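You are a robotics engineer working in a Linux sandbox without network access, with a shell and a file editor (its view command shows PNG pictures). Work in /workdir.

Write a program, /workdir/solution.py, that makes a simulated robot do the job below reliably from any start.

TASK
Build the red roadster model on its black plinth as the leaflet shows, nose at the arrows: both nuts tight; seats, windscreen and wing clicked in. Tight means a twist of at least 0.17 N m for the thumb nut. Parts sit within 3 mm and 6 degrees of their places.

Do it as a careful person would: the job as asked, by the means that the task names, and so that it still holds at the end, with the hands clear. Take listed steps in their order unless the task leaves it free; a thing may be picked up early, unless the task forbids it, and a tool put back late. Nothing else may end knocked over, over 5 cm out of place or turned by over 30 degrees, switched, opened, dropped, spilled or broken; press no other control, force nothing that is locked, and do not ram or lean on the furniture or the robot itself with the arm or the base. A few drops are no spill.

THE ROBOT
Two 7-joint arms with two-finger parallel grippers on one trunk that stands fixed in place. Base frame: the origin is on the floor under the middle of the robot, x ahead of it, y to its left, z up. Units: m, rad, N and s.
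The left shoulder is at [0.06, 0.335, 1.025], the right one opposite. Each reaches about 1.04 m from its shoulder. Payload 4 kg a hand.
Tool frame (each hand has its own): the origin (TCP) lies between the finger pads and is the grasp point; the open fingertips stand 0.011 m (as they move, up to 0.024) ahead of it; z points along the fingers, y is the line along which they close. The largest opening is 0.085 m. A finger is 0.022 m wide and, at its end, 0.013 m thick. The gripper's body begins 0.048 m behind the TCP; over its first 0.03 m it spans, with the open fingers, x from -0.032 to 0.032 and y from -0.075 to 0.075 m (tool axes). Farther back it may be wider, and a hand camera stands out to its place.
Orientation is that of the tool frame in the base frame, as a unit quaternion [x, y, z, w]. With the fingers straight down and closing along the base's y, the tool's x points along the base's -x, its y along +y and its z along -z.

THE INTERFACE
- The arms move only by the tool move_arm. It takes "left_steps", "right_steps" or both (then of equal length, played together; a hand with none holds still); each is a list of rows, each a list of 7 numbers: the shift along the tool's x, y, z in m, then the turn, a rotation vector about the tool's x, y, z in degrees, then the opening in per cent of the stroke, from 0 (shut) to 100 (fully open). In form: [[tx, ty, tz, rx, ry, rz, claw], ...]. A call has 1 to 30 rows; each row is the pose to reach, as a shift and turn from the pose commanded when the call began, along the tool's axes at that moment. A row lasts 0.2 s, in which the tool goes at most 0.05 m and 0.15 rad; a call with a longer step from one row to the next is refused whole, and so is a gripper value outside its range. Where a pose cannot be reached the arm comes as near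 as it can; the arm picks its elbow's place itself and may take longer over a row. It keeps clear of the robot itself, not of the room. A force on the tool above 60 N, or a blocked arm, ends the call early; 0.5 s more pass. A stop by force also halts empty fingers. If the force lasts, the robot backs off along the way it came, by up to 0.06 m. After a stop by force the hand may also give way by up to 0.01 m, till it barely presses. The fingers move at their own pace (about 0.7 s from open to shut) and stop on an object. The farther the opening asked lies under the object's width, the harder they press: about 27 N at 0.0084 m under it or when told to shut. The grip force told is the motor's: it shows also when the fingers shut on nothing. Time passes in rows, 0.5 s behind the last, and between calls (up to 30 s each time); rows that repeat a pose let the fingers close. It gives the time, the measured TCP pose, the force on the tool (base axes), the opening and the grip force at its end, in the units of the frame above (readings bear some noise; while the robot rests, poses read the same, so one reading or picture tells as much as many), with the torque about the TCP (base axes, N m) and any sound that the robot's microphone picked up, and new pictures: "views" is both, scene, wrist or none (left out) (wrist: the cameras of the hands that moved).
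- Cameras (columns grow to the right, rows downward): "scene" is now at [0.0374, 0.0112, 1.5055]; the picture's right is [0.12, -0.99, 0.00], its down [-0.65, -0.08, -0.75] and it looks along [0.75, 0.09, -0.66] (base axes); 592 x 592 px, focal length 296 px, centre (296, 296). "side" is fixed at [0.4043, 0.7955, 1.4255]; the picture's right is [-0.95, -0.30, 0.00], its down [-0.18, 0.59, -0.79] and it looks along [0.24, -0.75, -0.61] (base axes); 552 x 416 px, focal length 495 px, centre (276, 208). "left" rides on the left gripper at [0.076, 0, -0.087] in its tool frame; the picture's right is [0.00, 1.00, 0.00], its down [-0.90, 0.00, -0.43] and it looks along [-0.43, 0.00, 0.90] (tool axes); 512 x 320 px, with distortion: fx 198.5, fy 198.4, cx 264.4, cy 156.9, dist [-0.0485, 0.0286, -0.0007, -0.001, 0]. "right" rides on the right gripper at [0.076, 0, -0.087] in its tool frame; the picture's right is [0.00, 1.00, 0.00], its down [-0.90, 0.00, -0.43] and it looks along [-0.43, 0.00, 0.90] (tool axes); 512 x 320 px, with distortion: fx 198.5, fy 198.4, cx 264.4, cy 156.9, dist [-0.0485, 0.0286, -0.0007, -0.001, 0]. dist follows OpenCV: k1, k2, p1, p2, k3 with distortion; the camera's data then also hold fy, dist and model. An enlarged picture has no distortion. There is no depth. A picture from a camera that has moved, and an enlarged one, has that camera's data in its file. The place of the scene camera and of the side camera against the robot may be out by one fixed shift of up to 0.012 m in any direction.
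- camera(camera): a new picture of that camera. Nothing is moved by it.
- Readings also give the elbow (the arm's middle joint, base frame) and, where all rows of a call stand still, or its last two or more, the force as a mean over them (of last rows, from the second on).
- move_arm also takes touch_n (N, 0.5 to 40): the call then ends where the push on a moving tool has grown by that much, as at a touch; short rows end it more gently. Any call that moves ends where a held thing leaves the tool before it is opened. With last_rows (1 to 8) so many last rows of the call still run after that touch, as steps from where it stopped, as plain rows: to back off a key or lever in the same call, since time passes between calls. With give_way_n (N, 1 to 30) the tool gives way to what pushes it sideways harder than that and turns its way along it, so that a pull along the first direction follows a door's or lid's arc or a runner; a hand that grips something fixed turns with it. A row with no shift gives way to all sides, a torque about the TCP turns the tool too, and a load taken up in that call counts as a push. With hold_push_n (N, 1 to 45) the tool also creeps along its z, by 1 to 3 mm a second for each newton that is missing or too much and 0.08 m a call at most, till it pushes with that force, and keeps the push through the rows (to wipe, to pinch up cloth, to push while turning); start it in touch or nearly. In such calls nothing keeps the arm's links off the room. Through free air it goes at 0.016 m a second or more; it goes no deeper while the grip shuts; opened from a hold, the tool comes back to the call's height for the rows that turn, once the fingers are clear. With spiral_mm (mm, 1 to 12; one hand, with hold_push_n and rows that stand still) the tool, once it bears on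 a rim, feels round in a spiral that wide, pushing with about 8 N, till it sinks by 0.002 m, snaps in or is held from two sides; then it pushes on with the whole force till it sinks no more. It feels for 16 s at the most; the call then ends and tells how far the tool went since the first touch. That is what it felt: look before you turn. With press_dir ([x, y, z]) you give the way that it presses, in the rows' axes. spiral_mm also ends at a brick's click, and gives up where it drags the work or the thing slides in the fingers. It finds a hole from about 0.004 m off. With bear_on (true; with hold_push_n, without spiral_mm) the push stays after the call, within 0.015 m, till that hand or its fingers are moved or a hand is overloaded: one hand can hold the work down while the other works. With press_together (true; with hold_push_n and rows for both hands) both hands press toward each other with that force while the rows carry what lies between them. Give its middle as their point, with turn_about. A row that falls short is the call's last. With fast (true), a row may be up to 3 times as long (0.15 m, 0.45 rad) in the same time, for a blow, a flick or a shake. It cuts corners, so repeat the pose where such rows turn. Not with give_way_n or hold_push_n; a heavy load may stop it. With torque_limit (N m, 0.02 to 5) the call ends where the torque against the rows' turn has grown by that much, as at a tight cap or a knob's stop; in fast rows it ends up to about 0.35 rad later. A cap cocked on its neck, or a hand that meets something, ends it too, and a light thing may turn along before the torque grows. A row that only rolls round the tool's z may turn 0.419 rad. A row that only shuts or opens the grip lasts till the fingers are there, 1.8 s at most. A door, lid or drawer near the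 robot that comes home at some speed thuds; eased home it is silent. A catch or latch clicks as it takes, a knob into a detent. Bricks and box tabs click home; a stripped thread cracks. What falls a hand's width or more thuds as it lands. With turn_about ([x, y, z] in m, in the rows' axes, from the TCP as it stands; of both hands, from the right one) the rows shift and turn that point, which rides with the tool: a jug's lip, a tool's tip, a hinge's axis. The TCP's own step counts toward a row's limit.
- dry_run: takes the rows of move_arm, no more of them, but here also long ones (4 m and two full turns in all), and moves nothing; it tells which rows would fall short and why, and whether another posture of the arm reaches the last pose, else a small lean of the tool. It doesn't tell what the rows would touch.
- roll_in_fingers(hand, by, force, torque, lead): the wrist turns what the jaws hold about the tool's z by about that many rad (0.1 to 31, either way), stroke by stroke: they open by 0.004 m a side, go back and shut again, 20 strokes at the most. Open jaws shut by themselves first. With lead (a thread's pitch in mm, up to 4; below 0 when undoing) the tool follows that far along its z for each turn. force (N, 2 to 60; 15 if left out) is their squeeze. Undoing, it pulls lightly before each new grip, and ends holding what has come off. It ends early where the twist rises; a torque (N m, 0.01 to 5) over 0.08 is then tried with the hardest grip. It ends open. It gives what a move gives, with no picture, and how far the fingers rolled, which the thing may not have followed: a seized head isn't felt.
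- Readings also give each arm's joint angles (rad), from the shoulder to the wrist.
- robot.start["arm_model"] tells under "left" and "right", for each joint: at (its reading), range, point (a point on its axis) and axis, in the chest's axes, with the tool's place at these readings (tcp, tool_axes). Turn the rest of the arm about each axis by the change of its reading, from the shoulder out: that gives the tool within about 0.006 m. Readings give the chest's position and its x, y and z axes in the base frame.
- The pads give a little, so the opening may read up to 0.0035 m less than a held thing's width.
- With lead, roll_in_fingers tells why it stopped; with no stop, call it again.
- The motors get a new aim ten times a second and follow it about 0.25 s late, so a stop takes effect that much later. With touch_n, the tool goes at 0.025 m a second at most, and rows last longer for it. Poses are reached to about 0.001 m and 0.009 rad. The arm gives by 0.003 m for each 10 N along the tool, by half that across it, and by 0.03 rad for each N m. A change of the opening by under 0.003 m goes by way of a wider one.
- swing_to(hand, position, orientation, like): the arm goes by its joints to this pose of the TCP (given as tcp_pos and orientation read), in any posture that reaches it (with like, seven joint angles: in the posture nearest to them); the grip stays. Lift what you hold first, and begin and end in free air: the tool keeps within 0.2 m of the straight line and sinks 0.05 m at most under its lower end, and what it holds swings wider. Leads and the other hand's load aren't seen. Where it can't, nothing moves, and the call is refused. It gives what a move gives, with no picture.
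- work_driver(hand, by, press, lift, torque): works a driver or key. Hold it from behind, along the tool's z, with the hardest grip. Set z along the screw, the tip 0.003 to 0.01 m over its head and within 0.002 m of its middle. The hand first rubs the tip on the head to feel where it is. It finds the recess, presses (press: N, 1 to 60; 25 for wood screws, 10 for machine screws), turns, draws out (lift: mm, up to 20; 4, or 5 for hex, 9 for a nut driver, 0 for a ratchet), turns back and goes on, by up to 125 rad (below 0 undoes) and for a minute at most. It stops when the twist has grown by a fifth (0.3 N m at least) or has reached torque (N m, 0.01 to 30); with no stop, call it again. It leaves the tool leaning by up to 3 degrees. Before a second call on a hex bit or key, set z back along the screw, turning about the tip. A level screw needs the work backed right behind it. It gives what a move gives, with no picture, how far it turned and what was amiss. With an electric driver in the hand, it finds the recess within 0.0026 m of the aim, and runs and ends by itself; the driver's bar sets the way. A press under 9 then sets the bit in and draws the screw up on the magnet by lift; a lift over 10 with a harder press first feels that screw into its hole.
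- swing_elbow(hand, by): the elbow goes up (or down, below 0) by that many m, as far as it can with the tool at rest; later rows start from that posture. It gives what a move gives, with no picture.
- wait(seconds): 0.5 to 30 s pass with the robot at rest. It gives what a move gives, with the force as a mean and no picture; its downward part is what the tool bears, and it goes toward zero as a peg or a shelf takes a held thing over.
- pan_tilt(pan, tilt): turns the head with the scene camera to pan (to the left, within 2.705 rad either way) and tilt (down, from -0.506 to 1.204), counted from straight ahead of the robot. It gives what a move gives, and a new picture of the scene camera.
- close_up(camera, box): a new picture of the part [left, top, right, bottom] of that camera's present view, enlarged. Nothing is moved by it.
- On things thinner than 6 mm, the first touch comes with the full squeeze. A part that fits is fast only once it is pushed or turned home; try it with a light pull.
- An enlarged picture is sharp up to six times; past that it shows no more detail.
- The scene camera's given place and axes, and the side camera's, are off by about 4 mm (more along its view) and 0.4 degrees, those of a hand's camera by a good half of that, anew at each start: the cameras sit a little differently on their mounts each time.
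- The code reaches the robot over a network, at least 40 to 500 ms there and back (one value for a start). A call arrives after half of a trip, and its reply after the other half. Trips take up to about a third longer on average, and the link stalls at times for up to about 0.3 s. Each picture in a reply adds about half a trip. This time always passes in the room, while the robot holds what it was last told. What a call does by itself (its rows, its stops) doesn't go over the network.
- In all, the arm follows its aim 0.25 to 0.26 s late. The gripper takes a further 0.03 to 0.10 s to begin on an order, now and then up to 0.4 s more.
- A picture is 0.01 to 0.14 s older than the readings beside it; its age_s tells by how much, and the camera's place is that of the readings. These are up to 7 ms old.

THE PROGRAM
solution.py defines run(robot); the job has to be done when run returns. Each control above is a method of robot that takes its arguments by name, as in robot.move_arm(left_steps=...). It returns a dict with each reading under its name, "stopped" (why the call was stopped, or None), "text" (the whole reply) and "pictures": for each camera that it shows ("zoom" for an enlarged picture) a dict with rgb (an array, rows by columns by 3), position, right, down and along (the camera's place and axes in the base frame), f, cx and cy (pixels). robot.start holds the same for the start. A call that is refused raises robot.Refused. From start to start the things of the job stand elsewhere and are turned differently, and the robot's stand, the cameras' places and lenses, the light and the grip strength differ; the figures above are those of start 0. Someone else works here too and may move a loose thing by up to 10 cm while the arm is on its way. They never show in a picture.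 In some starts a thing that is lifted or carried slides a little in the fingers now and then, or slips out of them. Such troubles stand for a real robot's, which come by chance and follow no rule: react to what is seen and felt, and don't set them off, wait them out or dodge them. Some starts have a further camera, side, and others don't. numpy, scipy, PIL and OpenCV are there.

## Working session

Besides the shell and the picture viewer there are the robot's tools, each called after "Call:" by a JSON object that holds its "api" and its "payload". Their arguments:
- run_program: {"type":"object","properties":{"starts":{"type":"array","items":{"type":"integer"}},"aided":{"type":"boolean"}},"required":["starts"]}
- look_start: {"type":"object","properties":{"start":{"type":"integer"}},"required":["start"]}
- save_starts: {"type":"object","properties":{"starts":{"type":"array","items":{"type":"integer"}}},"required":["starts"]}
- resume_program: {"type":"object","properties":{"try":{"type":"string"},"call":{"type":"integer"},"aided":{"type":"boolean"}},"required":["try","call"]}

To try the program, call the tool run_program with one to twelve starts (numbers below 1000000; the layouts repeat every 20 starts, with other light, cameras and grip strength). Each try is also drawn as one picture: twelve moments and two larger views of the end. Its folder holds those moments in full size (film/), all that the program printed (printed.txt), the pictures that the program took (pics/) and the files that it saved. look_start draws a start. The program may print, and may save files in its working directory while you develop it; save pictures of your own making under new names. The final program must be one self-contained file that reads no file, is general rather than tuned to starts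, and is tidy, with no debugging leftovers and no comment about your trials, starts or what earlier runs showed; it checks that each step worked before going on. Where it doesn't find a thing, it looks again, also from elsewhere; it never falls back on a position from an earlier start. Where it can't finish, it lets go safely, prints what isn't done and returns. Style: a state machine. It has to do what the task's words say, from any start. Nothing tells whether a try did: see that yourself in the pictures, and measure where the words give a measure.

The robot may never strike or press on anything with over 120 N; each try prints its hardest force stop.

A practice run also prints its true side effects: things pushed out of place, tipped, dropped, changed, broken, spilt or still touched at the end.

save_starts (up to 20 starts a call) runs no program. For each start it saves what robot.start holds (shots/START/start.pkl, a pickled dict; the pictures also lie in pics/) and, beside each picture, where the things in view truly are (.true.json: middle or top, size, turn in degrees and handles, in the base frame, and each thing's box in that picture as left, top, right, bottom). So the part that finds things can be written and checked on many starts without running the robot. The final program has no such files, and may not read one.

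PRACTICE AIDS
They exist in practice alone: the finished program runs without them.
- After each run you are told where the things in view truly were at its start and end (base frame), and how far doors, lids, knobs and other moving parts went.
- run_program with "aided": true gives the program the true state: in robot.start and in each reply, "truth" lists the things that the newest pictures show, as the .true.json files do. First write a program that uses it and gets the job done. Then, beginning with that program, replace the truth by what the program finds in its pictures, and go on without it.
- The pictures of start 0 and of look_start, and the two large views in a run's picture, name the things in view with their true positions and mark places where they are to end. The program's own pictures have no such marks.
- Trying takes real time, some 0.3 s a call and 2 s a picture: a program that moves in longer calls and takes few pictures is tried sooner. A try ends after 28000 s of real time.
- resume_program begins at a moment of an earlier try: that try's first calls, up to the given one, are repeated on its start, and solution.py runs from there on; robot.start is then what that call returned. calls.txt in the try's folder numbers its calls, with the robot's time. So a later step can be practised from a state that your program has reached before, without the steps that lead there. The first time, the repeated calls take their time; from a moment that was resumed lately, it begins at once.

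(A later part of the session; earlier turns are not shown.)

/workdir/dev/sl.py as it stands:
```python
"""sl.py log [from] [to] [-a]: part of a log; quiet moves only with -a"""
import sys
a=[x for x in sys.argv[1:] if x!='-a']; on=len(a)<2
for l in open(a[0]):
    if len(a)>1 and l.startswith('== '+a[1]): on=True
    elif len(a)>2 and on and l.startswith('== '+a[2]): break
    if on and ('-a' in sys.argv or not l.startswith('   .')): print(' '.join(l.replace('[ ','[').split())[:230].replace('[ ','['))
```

```bash
cd /workdir; python3 dev/sl.py runs/018_start202/log.txt "front wheel set" -a | cut -c1-200 | head -90
```

```text
== front wheel set -> APPROACH 1868s real
grasp left cost 0.39 (0, 54.4, 5) play 10.0 cant 0 lean [-0. -0. 0.] [0. -0. 0.]
> approach #168 0s 1868s real
.#169 r [460. -466.3 1024.6] F [0.1 0.1 0.2] M [0.0, -0.02, -0.03] open 85.1 J[-24, 17, -7, 90, 2, 73, 97]
.#170 l [549.9 394.2 853.8] F [-0.2 0. 0.8] M [0.04, -0.02, -0.01] open 85.0 J[-33, 45, -43, 91, 34, 58, 69]
f019_front_wheel_set_approach wheel set 0.90/420 moved [0.29 -1.24 -0.59 0.13 0.01 -0.03]
> pick #174 0s 1885s real
.#175 l [551.1 393.8 853.3] F [-0.1 -0.3 -0.7] M [-0.05, 0.0, 0.01] open 25.1 J[-33, 45, -44, 91, 35, 58, 68]
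#176 l touch_n=6 [549.3 392.8 798. ] F [0. 0. -0.3] M [-0.01, -0.02, -0.01] open 25.1
#177 l touch_n=6 [550.6 392.8 799. ] F [0.3 -0.3 1.1] M [0.01, 0.01, -0.01] open 25.1
.#178 l [550.6 392.8 799.1] F [0.3 -0.6 -0.3] M [-0.05, 0.01, -0.02] open 14.8 J[-31, 49, -40, 94, 39, 51, 65]
#179 l touch_n=20 [551.4 392.7 824.1] F [-0.7 0.9 -0.3] M [0.02, -0.01, -0.01] open 14.8
> bring #179 464s 1897s real
DROP front wheel set row 8 of 23 at [603. 310. 871.]
.#180 l [547.2 287.1 898.2] F [0.4 -0.6 -0.1] M [0.01, 0.03, -0.03] open 21.9 J[-21, 41, -45, 89, 31, 64, 58]
.#181 l [547.3 287.2 898.4] F [0.8 0.5 0. ] M [-0.01, 0.01, 0.04] open 21.9 J[-21, 41, -45, 89, 31, 63, 59]
.#182 l [547.3 287.2 898.4] F [-0.2 -0.5 0.2] M [0.01, 0.01, -0.01] open 0.2 J[-21, 41, -45, 89, 31, 63, 59]
front wheel set: it has left the fingers
> recover #182 473s 1904s real
.#183 l [547.3 287.2 898.4] F [0.8 0.6 -0.2] M [0.02, 0.02, 0.01] open 3.6 J[-21, 41, -45, 89, 31, 63, 59]
#184 l touch_n=8 [548.5 285.5 934.3] F [1. -0.1 0.3] M [-0.03, 0.02, 0.01] open 3.6
.#185 l [548.3 285.8 954. ] F [0.2 0.2 0.1] M [-0.01, -0.01, -0.01] open 3.6 J[-23, 38, -48, 84, 29, 72, 61]
.#186 l [548.2 285.7 954. ] F [0.4 -0.3 -0.4] M [0.04, 0.03, 0.0] open 85.3 J[-23, 38, -48, 84, 29, 72, 61]
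== front wheel set -> SEARCH 1911s real
> search #186 483s 1911s real
.#187 l [459.9 465.9 1026.2] F [-0.6 -0.2 0. ] M [-0.01, 0.02, -0.01] open 85.3 J[-54, 25, -52, 89, 19, 76, 80]
stock: missing ['front wheel set'] changed []
.#191 l [549.1 291.3 915.4] F [-0.5 0.4 -0.1] M [-0.05, -0.01, 0.04] open 85.3 J[-15, 27, -28, 104, 20, 40, -17]
.#196 l [603.3 232.4 913.6] F [-0.2 -0.4 -0.3] M [-0.01, 0.01, 0.06] open 85.3 J[9, 51, -31, 63, 43, 89, 44]
f020_front_wheel_set_search wheel set 0.25/380 moved [-0.01 -1.07 -2.9 2.03 0.07 -1.28]
f021_front_wheel_set_search wheel set 0.00/0 moved [0. 0. 0. 0. 0. 0.]
.#203 l [464.4 465.3 1025.5] F [0.1 0.4 0.9] M [0.04, 0.04, 0.03] open 85.3 J[-50, 23, -46, 89, 17, 75, 83]
.#208 l [545.1 127.1 917. ] F [0. -0.6 0.6] M [0.02, -0.02, 0.04] open 85.3 J[5, 30, -27, 97, 21, 43, -16]
.#215 l [579.9 52. 913.2] F [0.3 1.1 -0.4] M [0.0, -0.02, 0.01] open 85.3 J[29, 56, -29, 52, 44, 93, 49]
f022_front_wheel_set_search wheel set 0.16/778 moved [0.34 3.55 2.65 -1.13 0.18 -1.19]
f023_front_wheel_set_search wheel set 0.20/425 moved [605.4 137.95 853.75 77.76 -63.24 -61.43]
.#222 l [458. 467.3 1025.1] F [0.7 -0.1 1.1] M [-0.03, 0.0, -0.01] open 85.3 J[-46, 21, -37, 90, 12, 74, 87]
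.#223 r [556. -59.6 915.1] F [-0.5 0.7 -0.4] M [0.0, -0.03, 0.04] open 85.1 J[26, 32, -3, 90, 2, 44, 0]
.#230 r [551.3 -161.9 847.3] F [0.2 -0.3 -0.7] M [0.01, 0.02, 0.03] open 85.1 J[-47, 66, -62, 114, 1, 10, 82]
f024_front_wheel_set_search wheel set 0.21/652 moved [2.31 -0.82 7.21 0.52 -0.09 -0.59]
f025_front_wheel_set_search wheel set 0.21/504 moved [588.07 39.57 870.89 35.16 131.51 72.24]
.#237 r [454. -221. 917.1] F [0.2 -0.3 -0.7] M [-0.01, -0.04, 0.0] open 85.1 J[7, 15, -10, 119, 4, 33, -3]
.#244 r [518.8 -153.3 917. ] F [1.1 -0.1 -0.1] M [0.0, 0.01, 0.02] open 85.1 J[25, 45, -15, 70, 27, 88, 33]
f026_front_wheel_set_search wheel set 0.00/0 moved [0. -0. -0. 0. 0. -0.]
f027_front_wheel_set_search wheel set 0.18/830 moved [446.92 -195.87 848.52 87.95 -89.11 54.06]
.#251 r [456.8 -464.7 1025. ] F [-0.8 0.4 0.6] M [0.0, -0.04, -0.01] open 85.1 J[-31, 17, -16, 90, 5, 73, 94]
.#252 l [499.5 760.2 914.9] F [0.2 0.9 0.3] M [-0.01, 0.05, -0.03] open 85.3 J[-45, 38, -2, 79, 2, 49, -1]
.#259 l [411.6 740.1 847.2] F [-0.4 0.5 -0.2] M [0.03, -0.01, 0.0] open 85.3 J[-101, 54, -47, 128, 14, -28, 42]
f028_front_wheel_set_search wheel set 0.00/0 moved [0. -0. -0. 0. 0. -0.]
f029_front_wheel_set_search wheel set 0.00/0 moved [0. 0. 0. 0. 0. 0.]
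.#266 l [459.8 464.4 1023.3] F [0.8 -0.8 -0.2] M [0.05, 0.01, 0.0] open 85.3 J[-61, 31, -67, 89, 29, 80, 71]
.#267 r [425.7 -391.1 915.2] F [0. 0.4 -0.3] M [-0.02, -0.01, 0.02] open 85.1 J[-13, 10, -3, 125, 1, 30, 1]
.#274 r [510.9 -355.3 914. ] F [-0.9 -0.9 -0.6] M [-0.01, 0.0, -0.01] open 85.1 J[3, 40, -10, 80, 23, 82, 32]
f030_front_wheel_set_search wheel set 0.00/0 moved [0. -0. -0. 0. 0. -0.]
f031_front_wheel_set_search wheel set 0.17/785 moved [445.57 -365.77 843.25 -0.51 2.02 -123.52]
front wheel set: it is nowhere to be seen
> recover #278 0s 2791s real
== front wheel set -> SEARCH 2791s real
> search #278 0s 2791s real
.#279 r [459. -465.7 1025.4] F [0.3 -0.1 -0.6] M [-0.02, 0.01, 0.02] open 85.1 J[-34, 18, -20, 90, 6, 73, 93]
stock: missing ['front wheel set'] changed []
.#283 l [548.4 289.4 916. ] F [-0.5 -0.1 0.1] M [0.02, -0.04, -0.03] open 85.3 J[-22, 29, -38, 104, 28, 41, -24]
.#288 l [614.8 340.4 915.4] F [-1.1 -0.1 -0.3] M [0.01, 0.0, -0.01] open 85.3 J[-25, 50, -25, 63, -5, 80, -67]
f032_front_wheel_set_search wheel set 0.18/765 moved [2.02 0.09 0.27 0.17 0.33 -0.02]
f033_front_wheel_set_search wheel set 0.19/770 moved [566.48 215.28 837.15 -7.78 0.03 -100.27]
.#295 l [459.6 467.2 1025.8] F [0.6 0. 1.3] M [0.01, 0.0, 0.03] open 85.3 J[-61, 31, -68, 89, 30, 80, 71]
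.#300 l [545.1 124.1 916.4] F [0. 0. 0.7] M [-0.01, -0.01, -0.01] open 85.3 J[-3, 34, -40, 97, 32, 46, -26]
.#307 l [580.6 51.5 913.7] F [0.5 0. -0.5] M [-0.01, -0.03, 0.01] open 85.3 J[26, 58, -40, 52, 52, 97, 46]
f034_front_wheel_set_search wheel set 0.17/776 moved [0.09 3.58 2.8 -0.79 0.2 -0.71]
f035_front_wheel_set_search wheel set 0.20/425 moved [605.29 137.08 854.24 46.36 -100.64 -103.57]
.#314 l [462.4 466.4 1026.2] F [-1. 0.1 0. ] M [-0.06, 0.02, 0.03] open 85.3 J[-57, 27, -58, 89, 23, 77, 77]
.#315 r [554.6 -59.7 915.4] F [0.2 0.4 -0.2] M [0.03, -0.01, -0.01] open 85.1 J[21, 33, -11, 90, 9, 45, -7]
.#322 r [552.9 -164.9 847. ] F [-0.8 0. -1.4] M [0.02, 0.02, -0.01] open 85.1 J[-48, 68, -64, 113, 14, 11, 70]
f036_front_wheel_set_search wheel set 0.21/650 moved [2.54 -0.23 7.01 -0.96 -0.13 -1.87]
f037_front_wheel_set_search wheel set 0.25/500 moved [587.16 40.48 869.71 60.68 23.08 2.11]
.#329 r [454.6 -220.1 914.8] F [0.2 0.7 0.1] M [0.0, -0.04, -0.03] open 85.1 J[1, 16, -17, 118, 9, 33, -8]
.#336 r [519.9 -151.5 914.4] F [0.3 0. -0.2] M [0.0, -0.02, 0.0] open 85.1 J[22, 47, -21, 69, 30, 89, 30]
f038_front_wheel_set_search wheel set 0.00/0 moved [0. -0. -0. 0. 0. -0.]
f039_front_wheel_set_search wheel set 0.18/831 moved [447.77 -195.26 848.01 85.89 -89.51 55.77]
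.#343 r [459.1 -463.6 1024. ] F [-0.3 0.4 0. ] M [-0.01, 0.02, 0.02] open 85.1 J[-36, 19, -24, 90, 8, 73, 91]
.#344 l [495.1 761.7 915. ] F [-0.9 -0.2 -0.6] M [0.03, -0.01, 0.01] open 85.3 J[-55, 39, -19, 78, 16, 51, -11]
.#351 l [474.7 677.2 846.4] F [0.3 -0.1 0.4] M [-0.01, -0.02, -0.04] open 85.3 J[18, 57, 59, 131, 7, -27, -64]
f040_front_wheel_set_search wheel set 0.00/0 moved [0. -0. -0. 0. 0. -0.]
f041_front_wheel_set_search wheel set 0.00/0 moved [0. 0. 0. 0. 0. 0.]
.#358 l [460.3 466. 1025.1] F [-0.1 -0.6 0.4] M [0.04, -0.01, 0.0] open 85.3 J[-16, 17, 4, 90, -1, 73, 100]
.#359 l [460.3 466.1 1025. ] F [-0.9 0.1 -0.1] M [0.0, -0.01, 0.01] open 85.3 J[-16, 17, 4, 90, -1, 73, 100]
.#360 r [425.7 -391.1 916.2] F [0.6 -0.6 0.2] M [-0.03, 0.0, 0.02] open 85.1 J[-18, 11, -9, 125, 3, 31, -2]
.#367 r [509.6 -355.9 914.5] F [-0.9 -0.5 0.6] M [0.0, 0.02, -0.01] open 85.1 J[-2, 41, -18, 80, 27, 83, 29]
f042_front_wheel_set_search wheel set 0.00/0 moved [0. -0. -0. 0. 0. -0.]
f043_front_wheel_set_search wheel set 0.16/804 moved [447.17 -362.69 844.91 -0.13 0.33 59.17]Exception ignored on flushing sys.stdout:
BrokenPipeError: [Errno 32] Broken pipe
```

View /workdir/runs/018_start202/film.png

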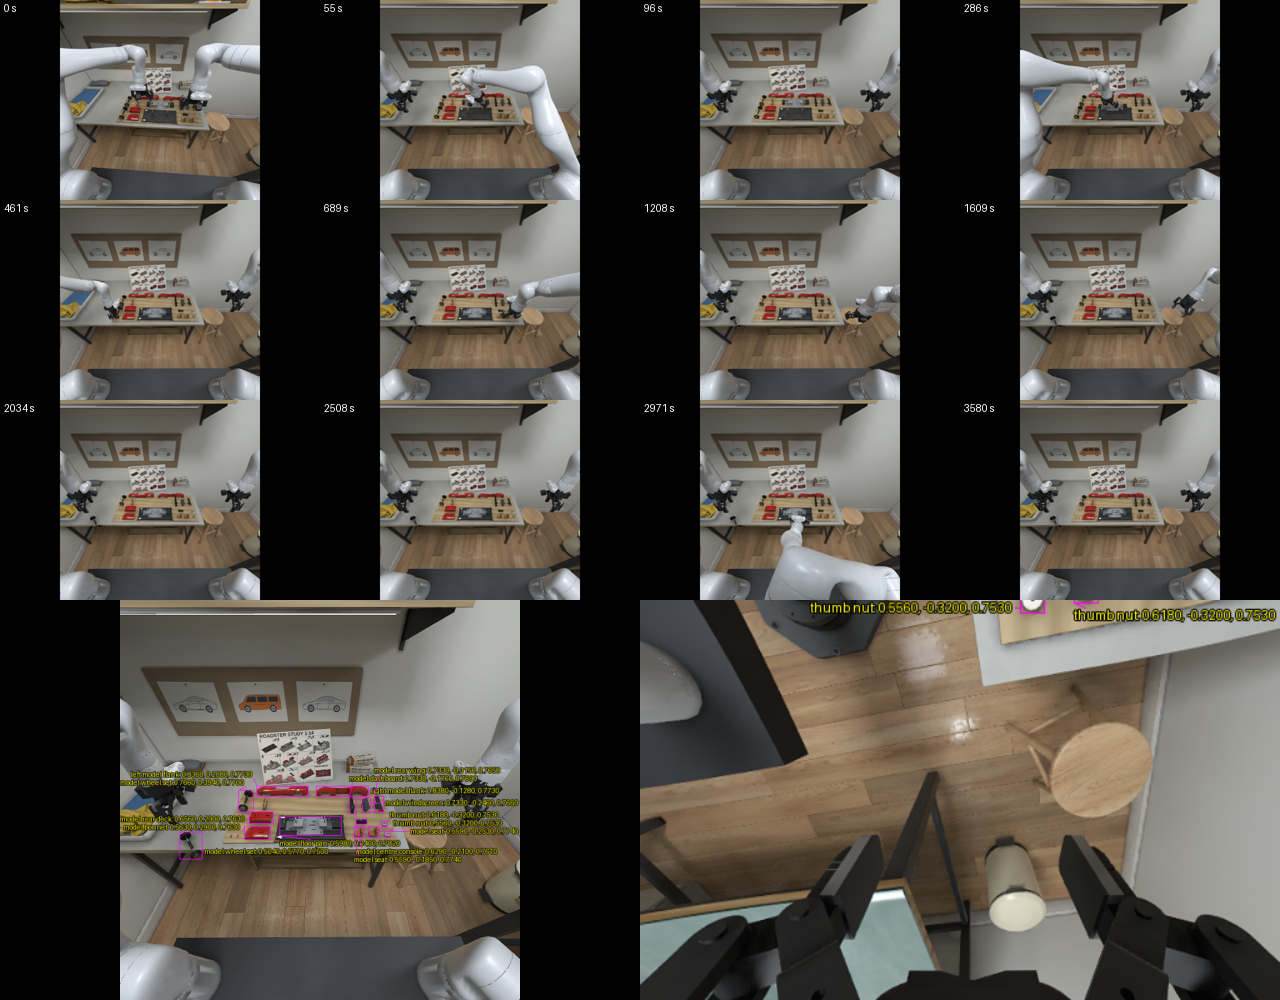

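```bash
cd /workdir; ls runs/018_start200 runs/018_start201 | head -30; tail -5 runs/018_start200/log.txt | cut -c1-200; tail -3 runs/018_start200/calls.txt; tail -3 runs/018_start200/printed.txt; python3 dev/sl.py runs/018_start203/log.txt "right flank" "windscreen" | cut -c1-200 | head -70
```

```text
runs/018_start200:
f001_plinth_survey_0.jpg
f001_plinth_survey_0.pkl
f002_plinth_survey_0.jpg
f002_plinth_survey_0.pkl
f003_floor_pan_approach_0.jpg
f003_floor_pan_approach_0.pkl
f004_floor_pan_approach_0.jpg
f005_floor_pan_search_0.jpg
f005_floor_pan_search_0.pkl
f005_floor_pan_search_1.jpg
f005_floor_pan_search_1.pkl
log.txt
pics
printed.txt
solution.py

runs/018_start201:
f001_plinth_survey_0.jpg
f001_plinth_survey_0.pkl
f002_plinth_survey_0.jpg
f002_plinth_survey_0.pkl
f003_floor_pan_approach_0.jpg
f003_floor_pan_approach_0.pkl
f004_floor_pan_approach_0.jpg
f005_floor_pan_search_0.jpg
f005_floor_pan_search_0.pkl
f006_floor_pan_search_0.jpg
f006_floor_pan_search_0.pkl
f006_floor_pan_search_1.jpg
   .#74 l  [ 460.9  465.8 1024.3] F [ 0.4 -0.4 -0.6] M [-0.03, 0.01, 0.01] open 85.0  J[-26, 17, -9, 90, 3, 73, 96]
  stock: missing ['floor pan'] changed []
   .#78 l  [586.7  65.  911.7] F [ 0.2 -1.2 -0.4] M [0.01, 0.02, -0.01] open 85.0  J[25, 35, -3, 85, 2, 46, -1]
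   .#88 l  [499.8  58.2 848.7] F [-0.6 -0.5  0.2] M [-0.02, -0.02, 0.02] open 85.0  J[86, 51, 50, 134, -9, -30, -46]
  f005_floor_pan_search floor pan 0.05/2267 moved [-3.2  -2.81  3.45 -1.73  0.84 -0.61]
== right flank -> APPROACH 3185s real
grasp right cost 3.88 (-4, -51.5, 17) play 10.0 cant -13 lean [5. -17. 0.] [5. -4. 0.]
> approach #645 0s 3185s real
f113_right_flank_approach right flank 0.74/453 moved [-0.64 -0.32 -0.41 0.05 0.17 0.01]
f114_right_flank_approach right flank 0.38/342 moved [8.89 -0.3 -0.18 -0.33 -0.29 -0.61]
> pick #649 0s 3198s real
#651 r touch_n=6 [838.1 -132.3 788.8] F [0.7 -0.3 0.1] M [-0.03, 0.01, 0.01] open 28.1
#652 r [839.4 -132.2 794. ] F [-0.1 -0.6 5.1] M [-0.03, 0.04, -0.01] open 13.0
#653 r touch_n=20 [838.5 -132.2 813.8] F [0. 0.5 -1.3] M [0.01, -0.01, 0.01] open 11.2
> bring #653 2057s 3211s real
f115_right_flank_bring right flank 0.31/650 moved [-2.58 -0.08 14.75 1.94 -1.03 -0.7 ]
right flank: it can't be made out in the fingers
> recover #663 0s 3241s real
#664 r touch_n=20 [651.8 36.8 905. ] F [-0.3 -0.1 -1.5] M [0.0, 0.03, 0.04] open 10.8
> bring #664 2087s 3244s real
f116_right_flank_bring right flank 0.31/753 moved [-2.33 -1.27 13.24 -0.8 -2.32 0.15]
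right flank: it can't be made out in the fingers
> recover #675 0s 3275s real
#676 r touch_n=20 [651.2 36.8 904.4] F [1.3 -0.5 -2. ] M [0.02, 0.01, -0.03] open 10.8
> bring #676 2120s 3279s real
f117_right_flank_bring right flank 0.30/740 moved [-1.69 -1.1 13.46 -0.77 -2.37 0.09]
right flank: it can't be made out in the fingers
> recover #687 0s 3337s real
#688 r touch_n=20 [651.5 36.3 904.5] F [-0.1 -0.4 -1.4] M [0.02, 0.02, -0.01] open 10.8
> bring #688 2154s 3391s real
f118_right_flank_bring right flank 0.32/651 moved [-2.77 -0.12 14.55 1.4 -1.58 -0.53]
right flank: it can't be made out in the fingers
> recover #699 0s 3427s real
#700 r touch_n=20 [651.4 36.8 904.2] F [0.3 -0.2 -0.3] M [0.0, -0.01, 0.02] open 10.8
#703 r touch_n=4 [599.4 -261.2 809.4] F [0.4 0.5 0.9] M [0.01, 0.02, -0.04] open 10.8 stopped in row 13 (right hand): TOUCH
#705 r touch_n=8 [596.9 -263.7 844.2] F [-0.7 0.2 0.5] M [-0.01, 0.0, 0.03] open 14.7
== right flank -> SEARCH 3457s real
> search #707 2211s 3457s real
stock: missing ['right flank'] changed []
f119_right_flank_search right flank 0.39/329 moved [1.08 0.24 -0.18 -0.12 -0.95 -0.22]
f120_right_flank_search right flank 0.73/768 moved [547.57 -254.16 749.68 1.95 -2.86 89.84]
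== right flank -> APPROACH 3540s real
grasp right cost 0.55 (-4, -51.5, 17) play 10.0 cant 0 lean [3. -4. 0.] [0. -4. 0.]
> approach #728 0s 3540s real
f121_right_flank_approach right flank 0.75/317 moved [-0.3 -0.1 0.47 -0.11 0.35 0.02]
f122_right_flank_approach right flank 0.26/335 moved [-2.57 5.28 -0.02 0.03 0.08 -0.54]
> pick #733 0s 3557s real
#735 r touch_n=6 [597.7 -261. 792.1] F [0.5 -0.5 0.8] M [0.0, -0.01, 0.0] open 22.8
#737 r touch_n=20 [597.2 -261.9 816.7] F [0.5 0.5 -1.8] M [0.02, -0.02, 0.01] open 12.9
> bring #737 2292s 3574s real
f123_right_flank_bring right flank 0.72/701 moved [0.3 -2.01 0.94 -3.74 0.12 0.62]
f124_right_flank_bring right flank 0.72/702 moved [0.27 -0.37 0.14 -0.06 -0.08 0.05]
car moved [0.28 0.09 0.01] vs target [2.55 -2.46 62.88 -3.99 -0.54 -0.62] off 4.0 mean 0.78 low []
> insert #747 0s 3623s real
#749 r touch_n=5 [651.2 37. 823.5] F [0.5 1.2 -2.1] M [0.03, -0.03, 0.02] open 12.9 gap [-0.52 0.36 11.34 0.06 0.13 0.27]
#750 r touch_n=5 [652.1 37.5 812. ] F [-2.1 -0.6 2.1] M [0.2, 0.02, -0.04] open 12.9 gap [0.24 -0.57 -0.13 0.07 -0.2 0.27]
#751 r hold_push_n=8 [652.2 37.6 812. ] F [-3. -2.6 6.5] M [0.12, 0.11, -0.06] open 12.9 gap [0.34 -0.67 -0.13 0.07 -0.2 0.27]
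#752 r [652.1 37.6 812. ] F [0.2 0.7 3.7] M [-0.05, -0.01, -0.01] open 12.9 gap [0.28 -0.75 -0.36 -0.18 -0.12 0.27]
> release #752 2339s 3667s real
f125_right_flank_release right flank 0.65/434 moved [-0.16 0.1 -0.17 -0.71 0.5 -0.36]
f126_right_flank_release right flank 0.66/437 moved [0.42 0.27 0.71 0.08 0.01 -0.06]
car moved [0.17 0.15 0.09] vs target [0.29 -1.09 -0.04 -0.74 -0.61 0.62] off 1.6 mean 0.74 low ['rear wheel set 0.52/55', 'rear deck 0.45/172', 'rear nut 0.29/187']
#760 r touch_n=8 [651.4 37.9 844.1] F [-0.4 -0.4 -0.4] M [0.02, -0.01, 0.01] open 17.0
> check #762 2364s 3777s real
f127_right_flank_check right flank 0.70/584 moved [-2.96 -0.76 -1.55 -1.85 0.33 -0.42]
f128_right_flank_check right flank 0.71/594 moved [1.03 0.36 0.75 -0.04 0.02 0.01]
car moved [-0. -0.24 0.04] vs target [-1.46 -2.26 -2.35 -2.74 -0.19 0.16] off 1.8 mean 0.78 low []
== right flank -> CHOOSE 3793s realtail: cannot open 'runs/018_start200/calls.txt' for reading: No such file or directory
```

```bash
cd /workdir; python3 dev/sl.py runs/018_start203/log.txt "wing" "roll hoop" -a| cut -c1-200 | head -130
```

```text
== wing -> APPROACH 3963s real
grasp right cost 0.12 (0, 0, -11) play 10.0 cant 0 lean [-0. 0. 0.] [-0. 0. 0.]
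> approach #795 0s 3963s real
.#796 l [458.8 465.3 1024.6] F [1. 0.3 0.4] M [0.02, -0.02, 0.03] open 85.2 J[14, 20, 46, 92, -15, 74, 114]
.#797 r [662.1 -198.1 845. ] F [0. -0.2 0.1] M [0.01, -0.02, -0.01] open 85.1 J[56, 63, 40, 77, 24, 52, -109]
.#800 r [733.6 -315.1 847.2] F [0.2 0.1 0.2] M [0.0, 0.02, -0.01] open 85.1 J[0, 61, -5, 43, 5, 76, -3]
f135_wing_approach wing 0.88/555 moved [-0.11 -0.1 -0.19 0.03 0.32 -0.05]
> pick #802 0s 4002s real
.#803 r [732.8 -313.7 846.9] F [-0.2 -0.3 -0.6] M [-0.01, -0.04, 0.02] open 32.5 J[0, 61, -5, 43, 5, 76, -3]
#804 r touch_n=6 [732.6 -313.6 791. ] F [-0.3 0.5 -0.4] M [-0.01, 0.01, 0.01] open 32.5
.#805 r [732.7 -314.1 791.3] F [-0.1 -2. 1.2] M [-0.04, 0.01, 0.04] open 21.9 J[0, 64, -5, 47, 5, 69, -4]
#806 r touch_n=20 [733. -313.8 816.2] F [-0.1 0.1 0.3] M [-0.01, -0.03, 0.01] open 21.9
> bring #806 2514s 4026s real
DROP wing row 13 of 20 at [629. -137. 888.]
#807 r [615.8 -116.1 901.2] F [-0.7 -0.3 0.6] M [0.0, 0.02, -0.03] open 28.3 heard: thud
.#808 r [616.2 -116.4 901.2] F [1.1 0.5 0. ] M [0.0, 0.0, 0.01] open 28.3 J[18, 46, -7, 64, 5, 70, -24]
.#809 r [616. -116. 900.9] F [0.4 0. 0.3] M [-0.03, 0.01, -0.01] open 0.1 J[18, 46, -7, 64, 5, 70, -24]
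wing: it has left the fingers
> recover #809 2523s 4039s real
.#810 r [616. -115.9 901. ] F [-0.1 0.6 0.7] M [0.01, 0.0, -0.02] open 4.0 J[18, 46, -7, 64, 5, 70, -24]
#811 r touch_n=8 [617.2 -116.5 936.5] F [-0.1 -0.1 -0.5] M [0.0, 0.02, -0.02] open 4.0
.#812 r [616.4 -115.7 956.7] F [0. 0.1 -0.5] M [-0.01, 0.02, -0.01] open 4.0 J[18, 44, -7, 58, 5, 79, -24]
.#813 r [616.4 -115.8 956.3] F [0.4 0.1 -0.1] M [0.02, 0.0, -0.04] open 85.1 J[18, 44, -7, 58, 5, 79, -24]
== wing -> SEARCH 4051s real
> search #813 2532s 4051s real
.#814 r [457.8 -465.2 1024.3] F [-0.7 -0.8 -0.7] M [0.04, 0.0, -0.02] open 85.1 J[-44, 20, -35, 90, 12, 74, 88]
stock: missing [] changed [('wing', [633.0, -232.0, 765.0], 91)]
.#818 r [580.4 -241.7 916.7] F [-0.4 0.1 0.5] M [-0.01, -0.01, -0.05] open 85.1 J[-1, 29, -16, 97, 12, 42, -9]
.#823 r [632.5 -176.5 915.5] F [0.1 0.4 0.1] M [0.05, -0.05, 0.02] open 85.1 J[19, 55, -20, 51, 38, 92, 52]
f136_wing_search wing 0.21/288 moved [5.12 0.45 1.76 -1.87 2.09 -0.88]
f137_wing_search wing 0.88/557 moved [651.59 -239.34 751.84 125.87 128.08 -0.82]
== wing -> APPROACH 4125s real
grasp right cost -0.86 (0, 0, -20) play 10.0 cant 0.0 lean [-1. 0. 0.] [91. -155. 0.]
> approach #829 0s 4125s real
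.#830 r [457.2 -464.7 1024.6] F [-0.5 -0.3 1.4] M [-0.01, 0.0, -0.03] open 85.1 J[-39, 19, -28, 90, 9, 73, 90]
#831 r position=[0.4573, -0.4647, 1.0247] orientation=[0.766044443118978, 0.6427876096865393, 3.935938943670992e-17, 4.6906693763513654e-17] like=[-0.859, 0.384, -0.752, 1.566, 0.265, 1.3, 1.468] [457
.#832 r [562.7 -341.3 844.2] F [1. 0.4 -0.3] M [-0.02, -0.01, -0.01] open 85.1 J[-68, 65, -59, 116, -17, 10, 101]
.#835 r [652.6 -238.6 843.1] F [-0.1 -0.2 -1.3] M [0.01, 0.0, -0.04] open 85.1 J[1, 51, -16, 67, 15, 64, 73]
f138_wing_approach wing 0.87/735 moved [-0.6 0.1 -0.58 -0.15 -0.49 -0.01]
> pick #837 0s 4171s real
.#838 r [652.5 -239.7 843.2] F [-0.4 0.3 -1. ] M [0.02, -0.01, 0.0] open 14.8 J[1, 51, -17, 67, 14, 64, 73]
#839 r touch_n=6 [652.6 -239.6 788.2] F [0.4 0.5 -0.2] M [-0.01, 0.03, -0.01] open 14.8
.#840 r [652.7 -239.5 788.4] F [0.8 0.2 -0.4] M [-0.03, 0.02, -0.04] open 4.8 J[1, 55, -16, 70, 16, 57, 72]
#841 r touch_n=20 [652.4 -240. 814. ] F [0.7 0.1 -0.1] M [0.0, -0.01, 0.03] open 4.8
> bring #841 2619s 4192s real
> pass_on #841 2619s 4192s real
#842 r [647.2 -238. 960.8] F [0.5 -0.1 0.2] M [0.03, 0.02, 0.01] open 0.0 heard: thud stopped in row 15 (right hand): the held thing left the tool; the commanded pose is now the measured one
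wing: it has left the fingers
> recover #842 2633s 4221s real
.#843 r [647.2 -237.4 960.9] F [0.3 0.1 0.1] M [0.01, -0.01, 0.04] open 3.9 J[-7, 43, -18, 63, -2, 74, 57]
#844 r touch_n=8 [646. -245.6 995.1] F [0.5 -0.6 -0.4] M [-0.01, 0.01, -0.02] open 3.9
.#845 r [646.4 -251.9 1013.5] F [0.1 -0.6 0. ] M [-0.01, 0.02, 0.0] open 3.9 J[-8, 41, -19, 56, -2, 82, 57]
.#846 r [646.4 -252. 1013.7] F [0.3 0.2 -0.7] M [-0.01, -0.03, -0.01] open 85.2 J[-8, 41, -19, 56, -2, 82, 57]
== wing -> SEARCH 4233s real
> search #846 2642s 4233s real
.#847 r [457.5 -465.4 1024.3] F [0. 0.1 0.4] M [-0.01, 0.0, 0.0] open 85.2 J[-33, 18, -18, 91, 5, 72, 94]
stock: missing ['wing'] changed []
.#851 r [595. -240.8 915.1] F [-0.5 -0.1 0.4] M [0.0, 0.02, 0.04] open 85.2 J[6, 30, -4, 94, 3, 42, -2]
.#856 r [558.6 -335.5 847.4] F [-0.9 -0.4 0.5] M [0.04, 0.03, 0.02] open 85.2 J[-69, 66, -62, 116, 2, 10, 83]
f139_wing_search wing 0.25/514 moved [4.47 -2.68 8.12 -1.06 -0.8 -1.56]
f140_wing_search wing 0.87/575 moved [653.97 -209.59 759.93 -62.39 73.84 61.67]
== wing -> APPROACH 4312s real
grasp right cost -0.98 (0, 32, -2) play 10.0 cant 0.0 lean [-0. -0. 0.] [90. 0. -0.]
> approach #862 0s 4312s real
.#863 r [564.9 -325.1 839.4] F [-0.2 -1.1 0. ] M [0.04, -0.02, -0.01] open 85.2 J[-67, 67, -62, 116, 3, 9, 83]
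.#866 r [621.8 -205. 831.8] F [0.4 0.4 0.5] M [0.01, 0.0, 0.01] open 85.2 J[13, 47, 1, 75, 0, 58, -22]
f141_wing_approach wing 0.88/631 moved [-0.02 0.04 0.02 0.12 0.72 0.09]
> pick #868 0s 4351s real
.#869 r [622.2 -206.2 832. ] F [0.2 0.6 0.1] M [0.03, 0.01, -0.02] open 14.0 J[12, 47, 0, 75, -1, 57, -22]
#870 r touch_n=6 [622.8 -206.4 776.4] F [0.6 -0.3 0.1] M [-0.02, -0.04, -0.01] open 14.0
.#871 r [622.9 -206.4 776.8] F [0.6 -0.4 0.8] M [-0.01, 0.02, 0.0] open 4.7 J[12, 52, 1, 77, -1, 50, -21]
#872 r touch_n=20 [623. -206.6 800.9] F [-0.6 -0.4 0.4] M [-0.03, 0.0, -0.02] open 4.7
> bring #872 2719s 4373s real
> pass_on #872 2719s 4373s real
.#873 r [606.4 -208.8 943. ] F [1. 0.7 -0.3] M [0.0, -0.01, -0.01] open 4.7 J[-19, 57, -29, 55, -17, 89, 45]
.#874 l [570. 33.8 997.2] F [0.6 0.2 -1. ] M [-0.01, 0.02, -0.01] open 85.2 J[47, 34, 48, 86, -57, 68, 5]
.#881 l [458.3 465. 1025. ] F [-0.3 0.1 -0.2] M [0.0, 0.01, -0.01] open 85.2 J[14, 19, 45, 92, -14, 74, 114]
.#882 l [550.9 -102.8 1040.8] F [0.4 0.2 0.3] M [0.0, -0.02, 0.01] open 85.2 J[47, 22, 10, 99, -33, 15, 140]
.#883 l [591.7 -141.6 988.8] F [0.7 -0.4 -0.2] M [0.03, -0.01, 0.01] open 85.2 J[42, 33, 3, 92, -34, 10, 142]
f142_wing_pass_on wing 0.82/665 moved [-0.46 -0.24 -0.29 1.08 -0.34 -0.02]
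> pick #885 0s 4453s real
.#886 l [590.9 -143.3 989.8] F [0. -0.7 -0.5] M [-0.01, -0.01, -0.02] open 32.0 J[45, 33, 8, 91, -36, 13, 142]
#887 l touch_n=6 [617.7 -170.9 951.4] F [0. 1.3 0.1] M [-0.02, 0.0, 0.0] open 32.0
.#888 l [617.6 -171. 951.9] F [0.6 -0.9 0.1] M [0.1, -0.03, -0.02] open 21.8 J[45, 40, 7, 85, -36, 11, 141]
.#889 r [606.3 -208.7 943.1] F [-0.1 -0.6 -0.2] M [0.01, -0.02, 0.01] open 9.7 J[-19, 58, -29, 55, -18, 89, 45]
#890 r touch_n=8 [616. -231.7 967.4] F [0.5 0.7 -0.2] M [-0.01, -0.01, -0.03] open 9.7
.#891 r [621.3 -243.7 981.7] F [0.1 -0.1 1.1] M [-0.02, -0.02, -0.02] open 9.7 J[-19, 59, -29, 45, -17, 99, 43]
.#892 r [621.3 -244.3 982.5] F [0.1 -0.1 -0.2] M [-0.01, 0.01, 0.0] open 85.1 J[-19, 58, -28, 45, -17, 99, 43]
> bring #892 2780s 4491s real
.#893 r [456.8 -465. 1025.5] F [-0.9 0.5 -0.2] M [0.01, 0.02, -0.02] open 85.1 J[-40, 19, -29, 90, 10, 73, 89]
.#894 l [596.1 -85.6 880.3] F [0.4 0.6 -0.4] M [0.04, 0.0, -0.02] open 21.8 J[56, 63, 56, 47, -47, 82, -19]
.#895 r [436. -242.5 919.8] F [-0.1 0.5 -0.4] M [-0.02, -0.02, 0.01] open 85.1 J[-25, 12, -25, 131, -43, 22, -2]
f143_wing_bring wing 0.83/444 moved [-1.52 -0.72 0.99 0.95 0.05 0.14]
f144_wing_bring wing 0.84/445 moved [-0.2 -0.04 0.32 -0.07 0.04 -0.02]
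car moved [-1.01 0.96 -0.02] vs target [1.85 0.98 31.21 -0.12 -0.8 -0.48] off 2.2 mean 0.76 low ['bonnet 0.48/78']
> insert #899 0s 4546s real
.#900 l [597.7 -87.2 880.9] F [-0.7 0.1 0. ] M [0.0, 0.01, 0.02] open 21.8 J[56, 63, 56, 48, -47, 82, -19]
#901 l touch_n=5 [598.1 -87.2 863.5] F [0.3 -0.3 -0.5] M [0.0, 0.01, 0.0] open 21.8 gap [0.1 -0.83 14.51 -0. 0.14 -0.07]
#902 l touch_n=5 [597.4 -87. 849.2] F [-0.6 1.7 -0.2] M [0.0, -0.04, -0.01] open 21.8 gap [0.3 -0.2 0.21 -0.12 0.14 -0.06] heard: snap stopped in row 18 (left hand): TOUCH
> click #902 2821s 4577s real
#903 l [597.4 -87.1 849.2] F [-1.2 2.8 0. ] M [0.02, -0.04, -0.02] open 21.8 gap [0.2 -0.2 0.21 -0.12 0.14 -0.06]
> release #903 2823s 4585s real
.#904 l [597.3 -88. 848.8] F [-0.5 -0.2 -0.7] M [0.02, 0.0, 0.01] open 27.0 J[57, 65, 57, 50, -49, 79, -17]
#905 l touch_n=8 [594.4 -87.3 884.3] F [0.4 -0.4 0.4] M [0.01, -0.02, 0.0] open 27.0
.#906 l [592.5 -86.3 903.4] F [0. -0.1 0.1] M [0.03, -0.01, 0.02] open 27.0 J[57, 61, 57, 47, -47, 84, -19]
.#907 l [592.5 -86.1 903.2] F [-0.3 -0.5 0.4] M [-0.01, -0.01, -0.03] open 85.1 J[57, 61, 57, 47, -47, 84, -19]
> check #907 2832s 4600s real
f145_wing_check wing 0.90/542 moved [0.06 0.33 -0.29 -0.09 -0.43 0.19]
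f146_wing_check wing 0.91/544 moved [-0.19 -0.01 0.23 0.07 0.13 0.02]
car moved [-0.2 0.07 0.08] vs target [0.14 -0.03 0.06 -0.08 -0.19 0.3 ] off 0.3 mean 0.76 low []
== wing -> CHOOSE 4615s real
POP windscreen
.#912 l [459.1 464.4 1027. ] F [-0.1 -0.4 0.9] M [0.0, -0.01, 0.05] open 85.1 J[18, 21, 52, 92, -17, 75, 116]
.#913 r [598.2 17. 882.5] F [-0.4 0.1 -0.4] M [0.0, 0.02, 0.0] open 7.1 J[3, 50, -25, 77, -22, 46, -4]
#914 r touch_n=6 [597.7 44.9 846.6] F [0.4 0.5 0. ] M [0.01, 0.02, 0.01] open 7.1
.#915 r [597.8 44.5 846.8] F [0. -1.5 0.3] M [-0.08, 0.0, -0.02] open 2.0 J[6, 54, -25, 77, -22, 41, -4]
#916 r touch_n=30 [597.6 44.8 849.2] F [-0.1 -0.6 -0.9] M [-0.08, 0.02, 0.0] open 2.0
#917 r touch_n=30 [598.2 44.4 850. ] F [-0.4 -0.5 -1.1] M [-0.03, 0.05, 0.06] open 2.0
#918 r touch_n=30 [597.9 45.1 851.6] F [-1.1 -1.1 -0.9] M [-0.15, 0.06, 0.0] open 2.0
.#919 r [597.9 45.1 851.8] F [0.2 -0.6 0.1] M [-0.05, 0.02, 0.02] open 2.0 J[7, 53, -25, 76, -21, 42, -5]
.#920 r [597.8 45.4 852.1] F [1.3 0. 0.2] M [0.0, 0.01, 0.02] open 7.0 J[7, 53, -25, 76, -21, 42, -5]
#921 r touch_n=8 [598.2 24.4 880.1] F [-0.2 -0.3 -0.7] M [-0.02, 0.03, -0.05] open 7.0
.#922 r [598.1 12.8 896.4] F [-0.3 -0.1 -0.7] M [0.0, -0.01, 0.01] open 7.0 J[3, 49, -25, 77, -21, 48, -5]
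.#923 r [598. 12.9 896.1] F [0.6 -0.3 0.9] M [-0.01, 0.0, -0.02] open 85.0 J[3, 49, -25, 77, -21, 48, -5]
POP done 0
```

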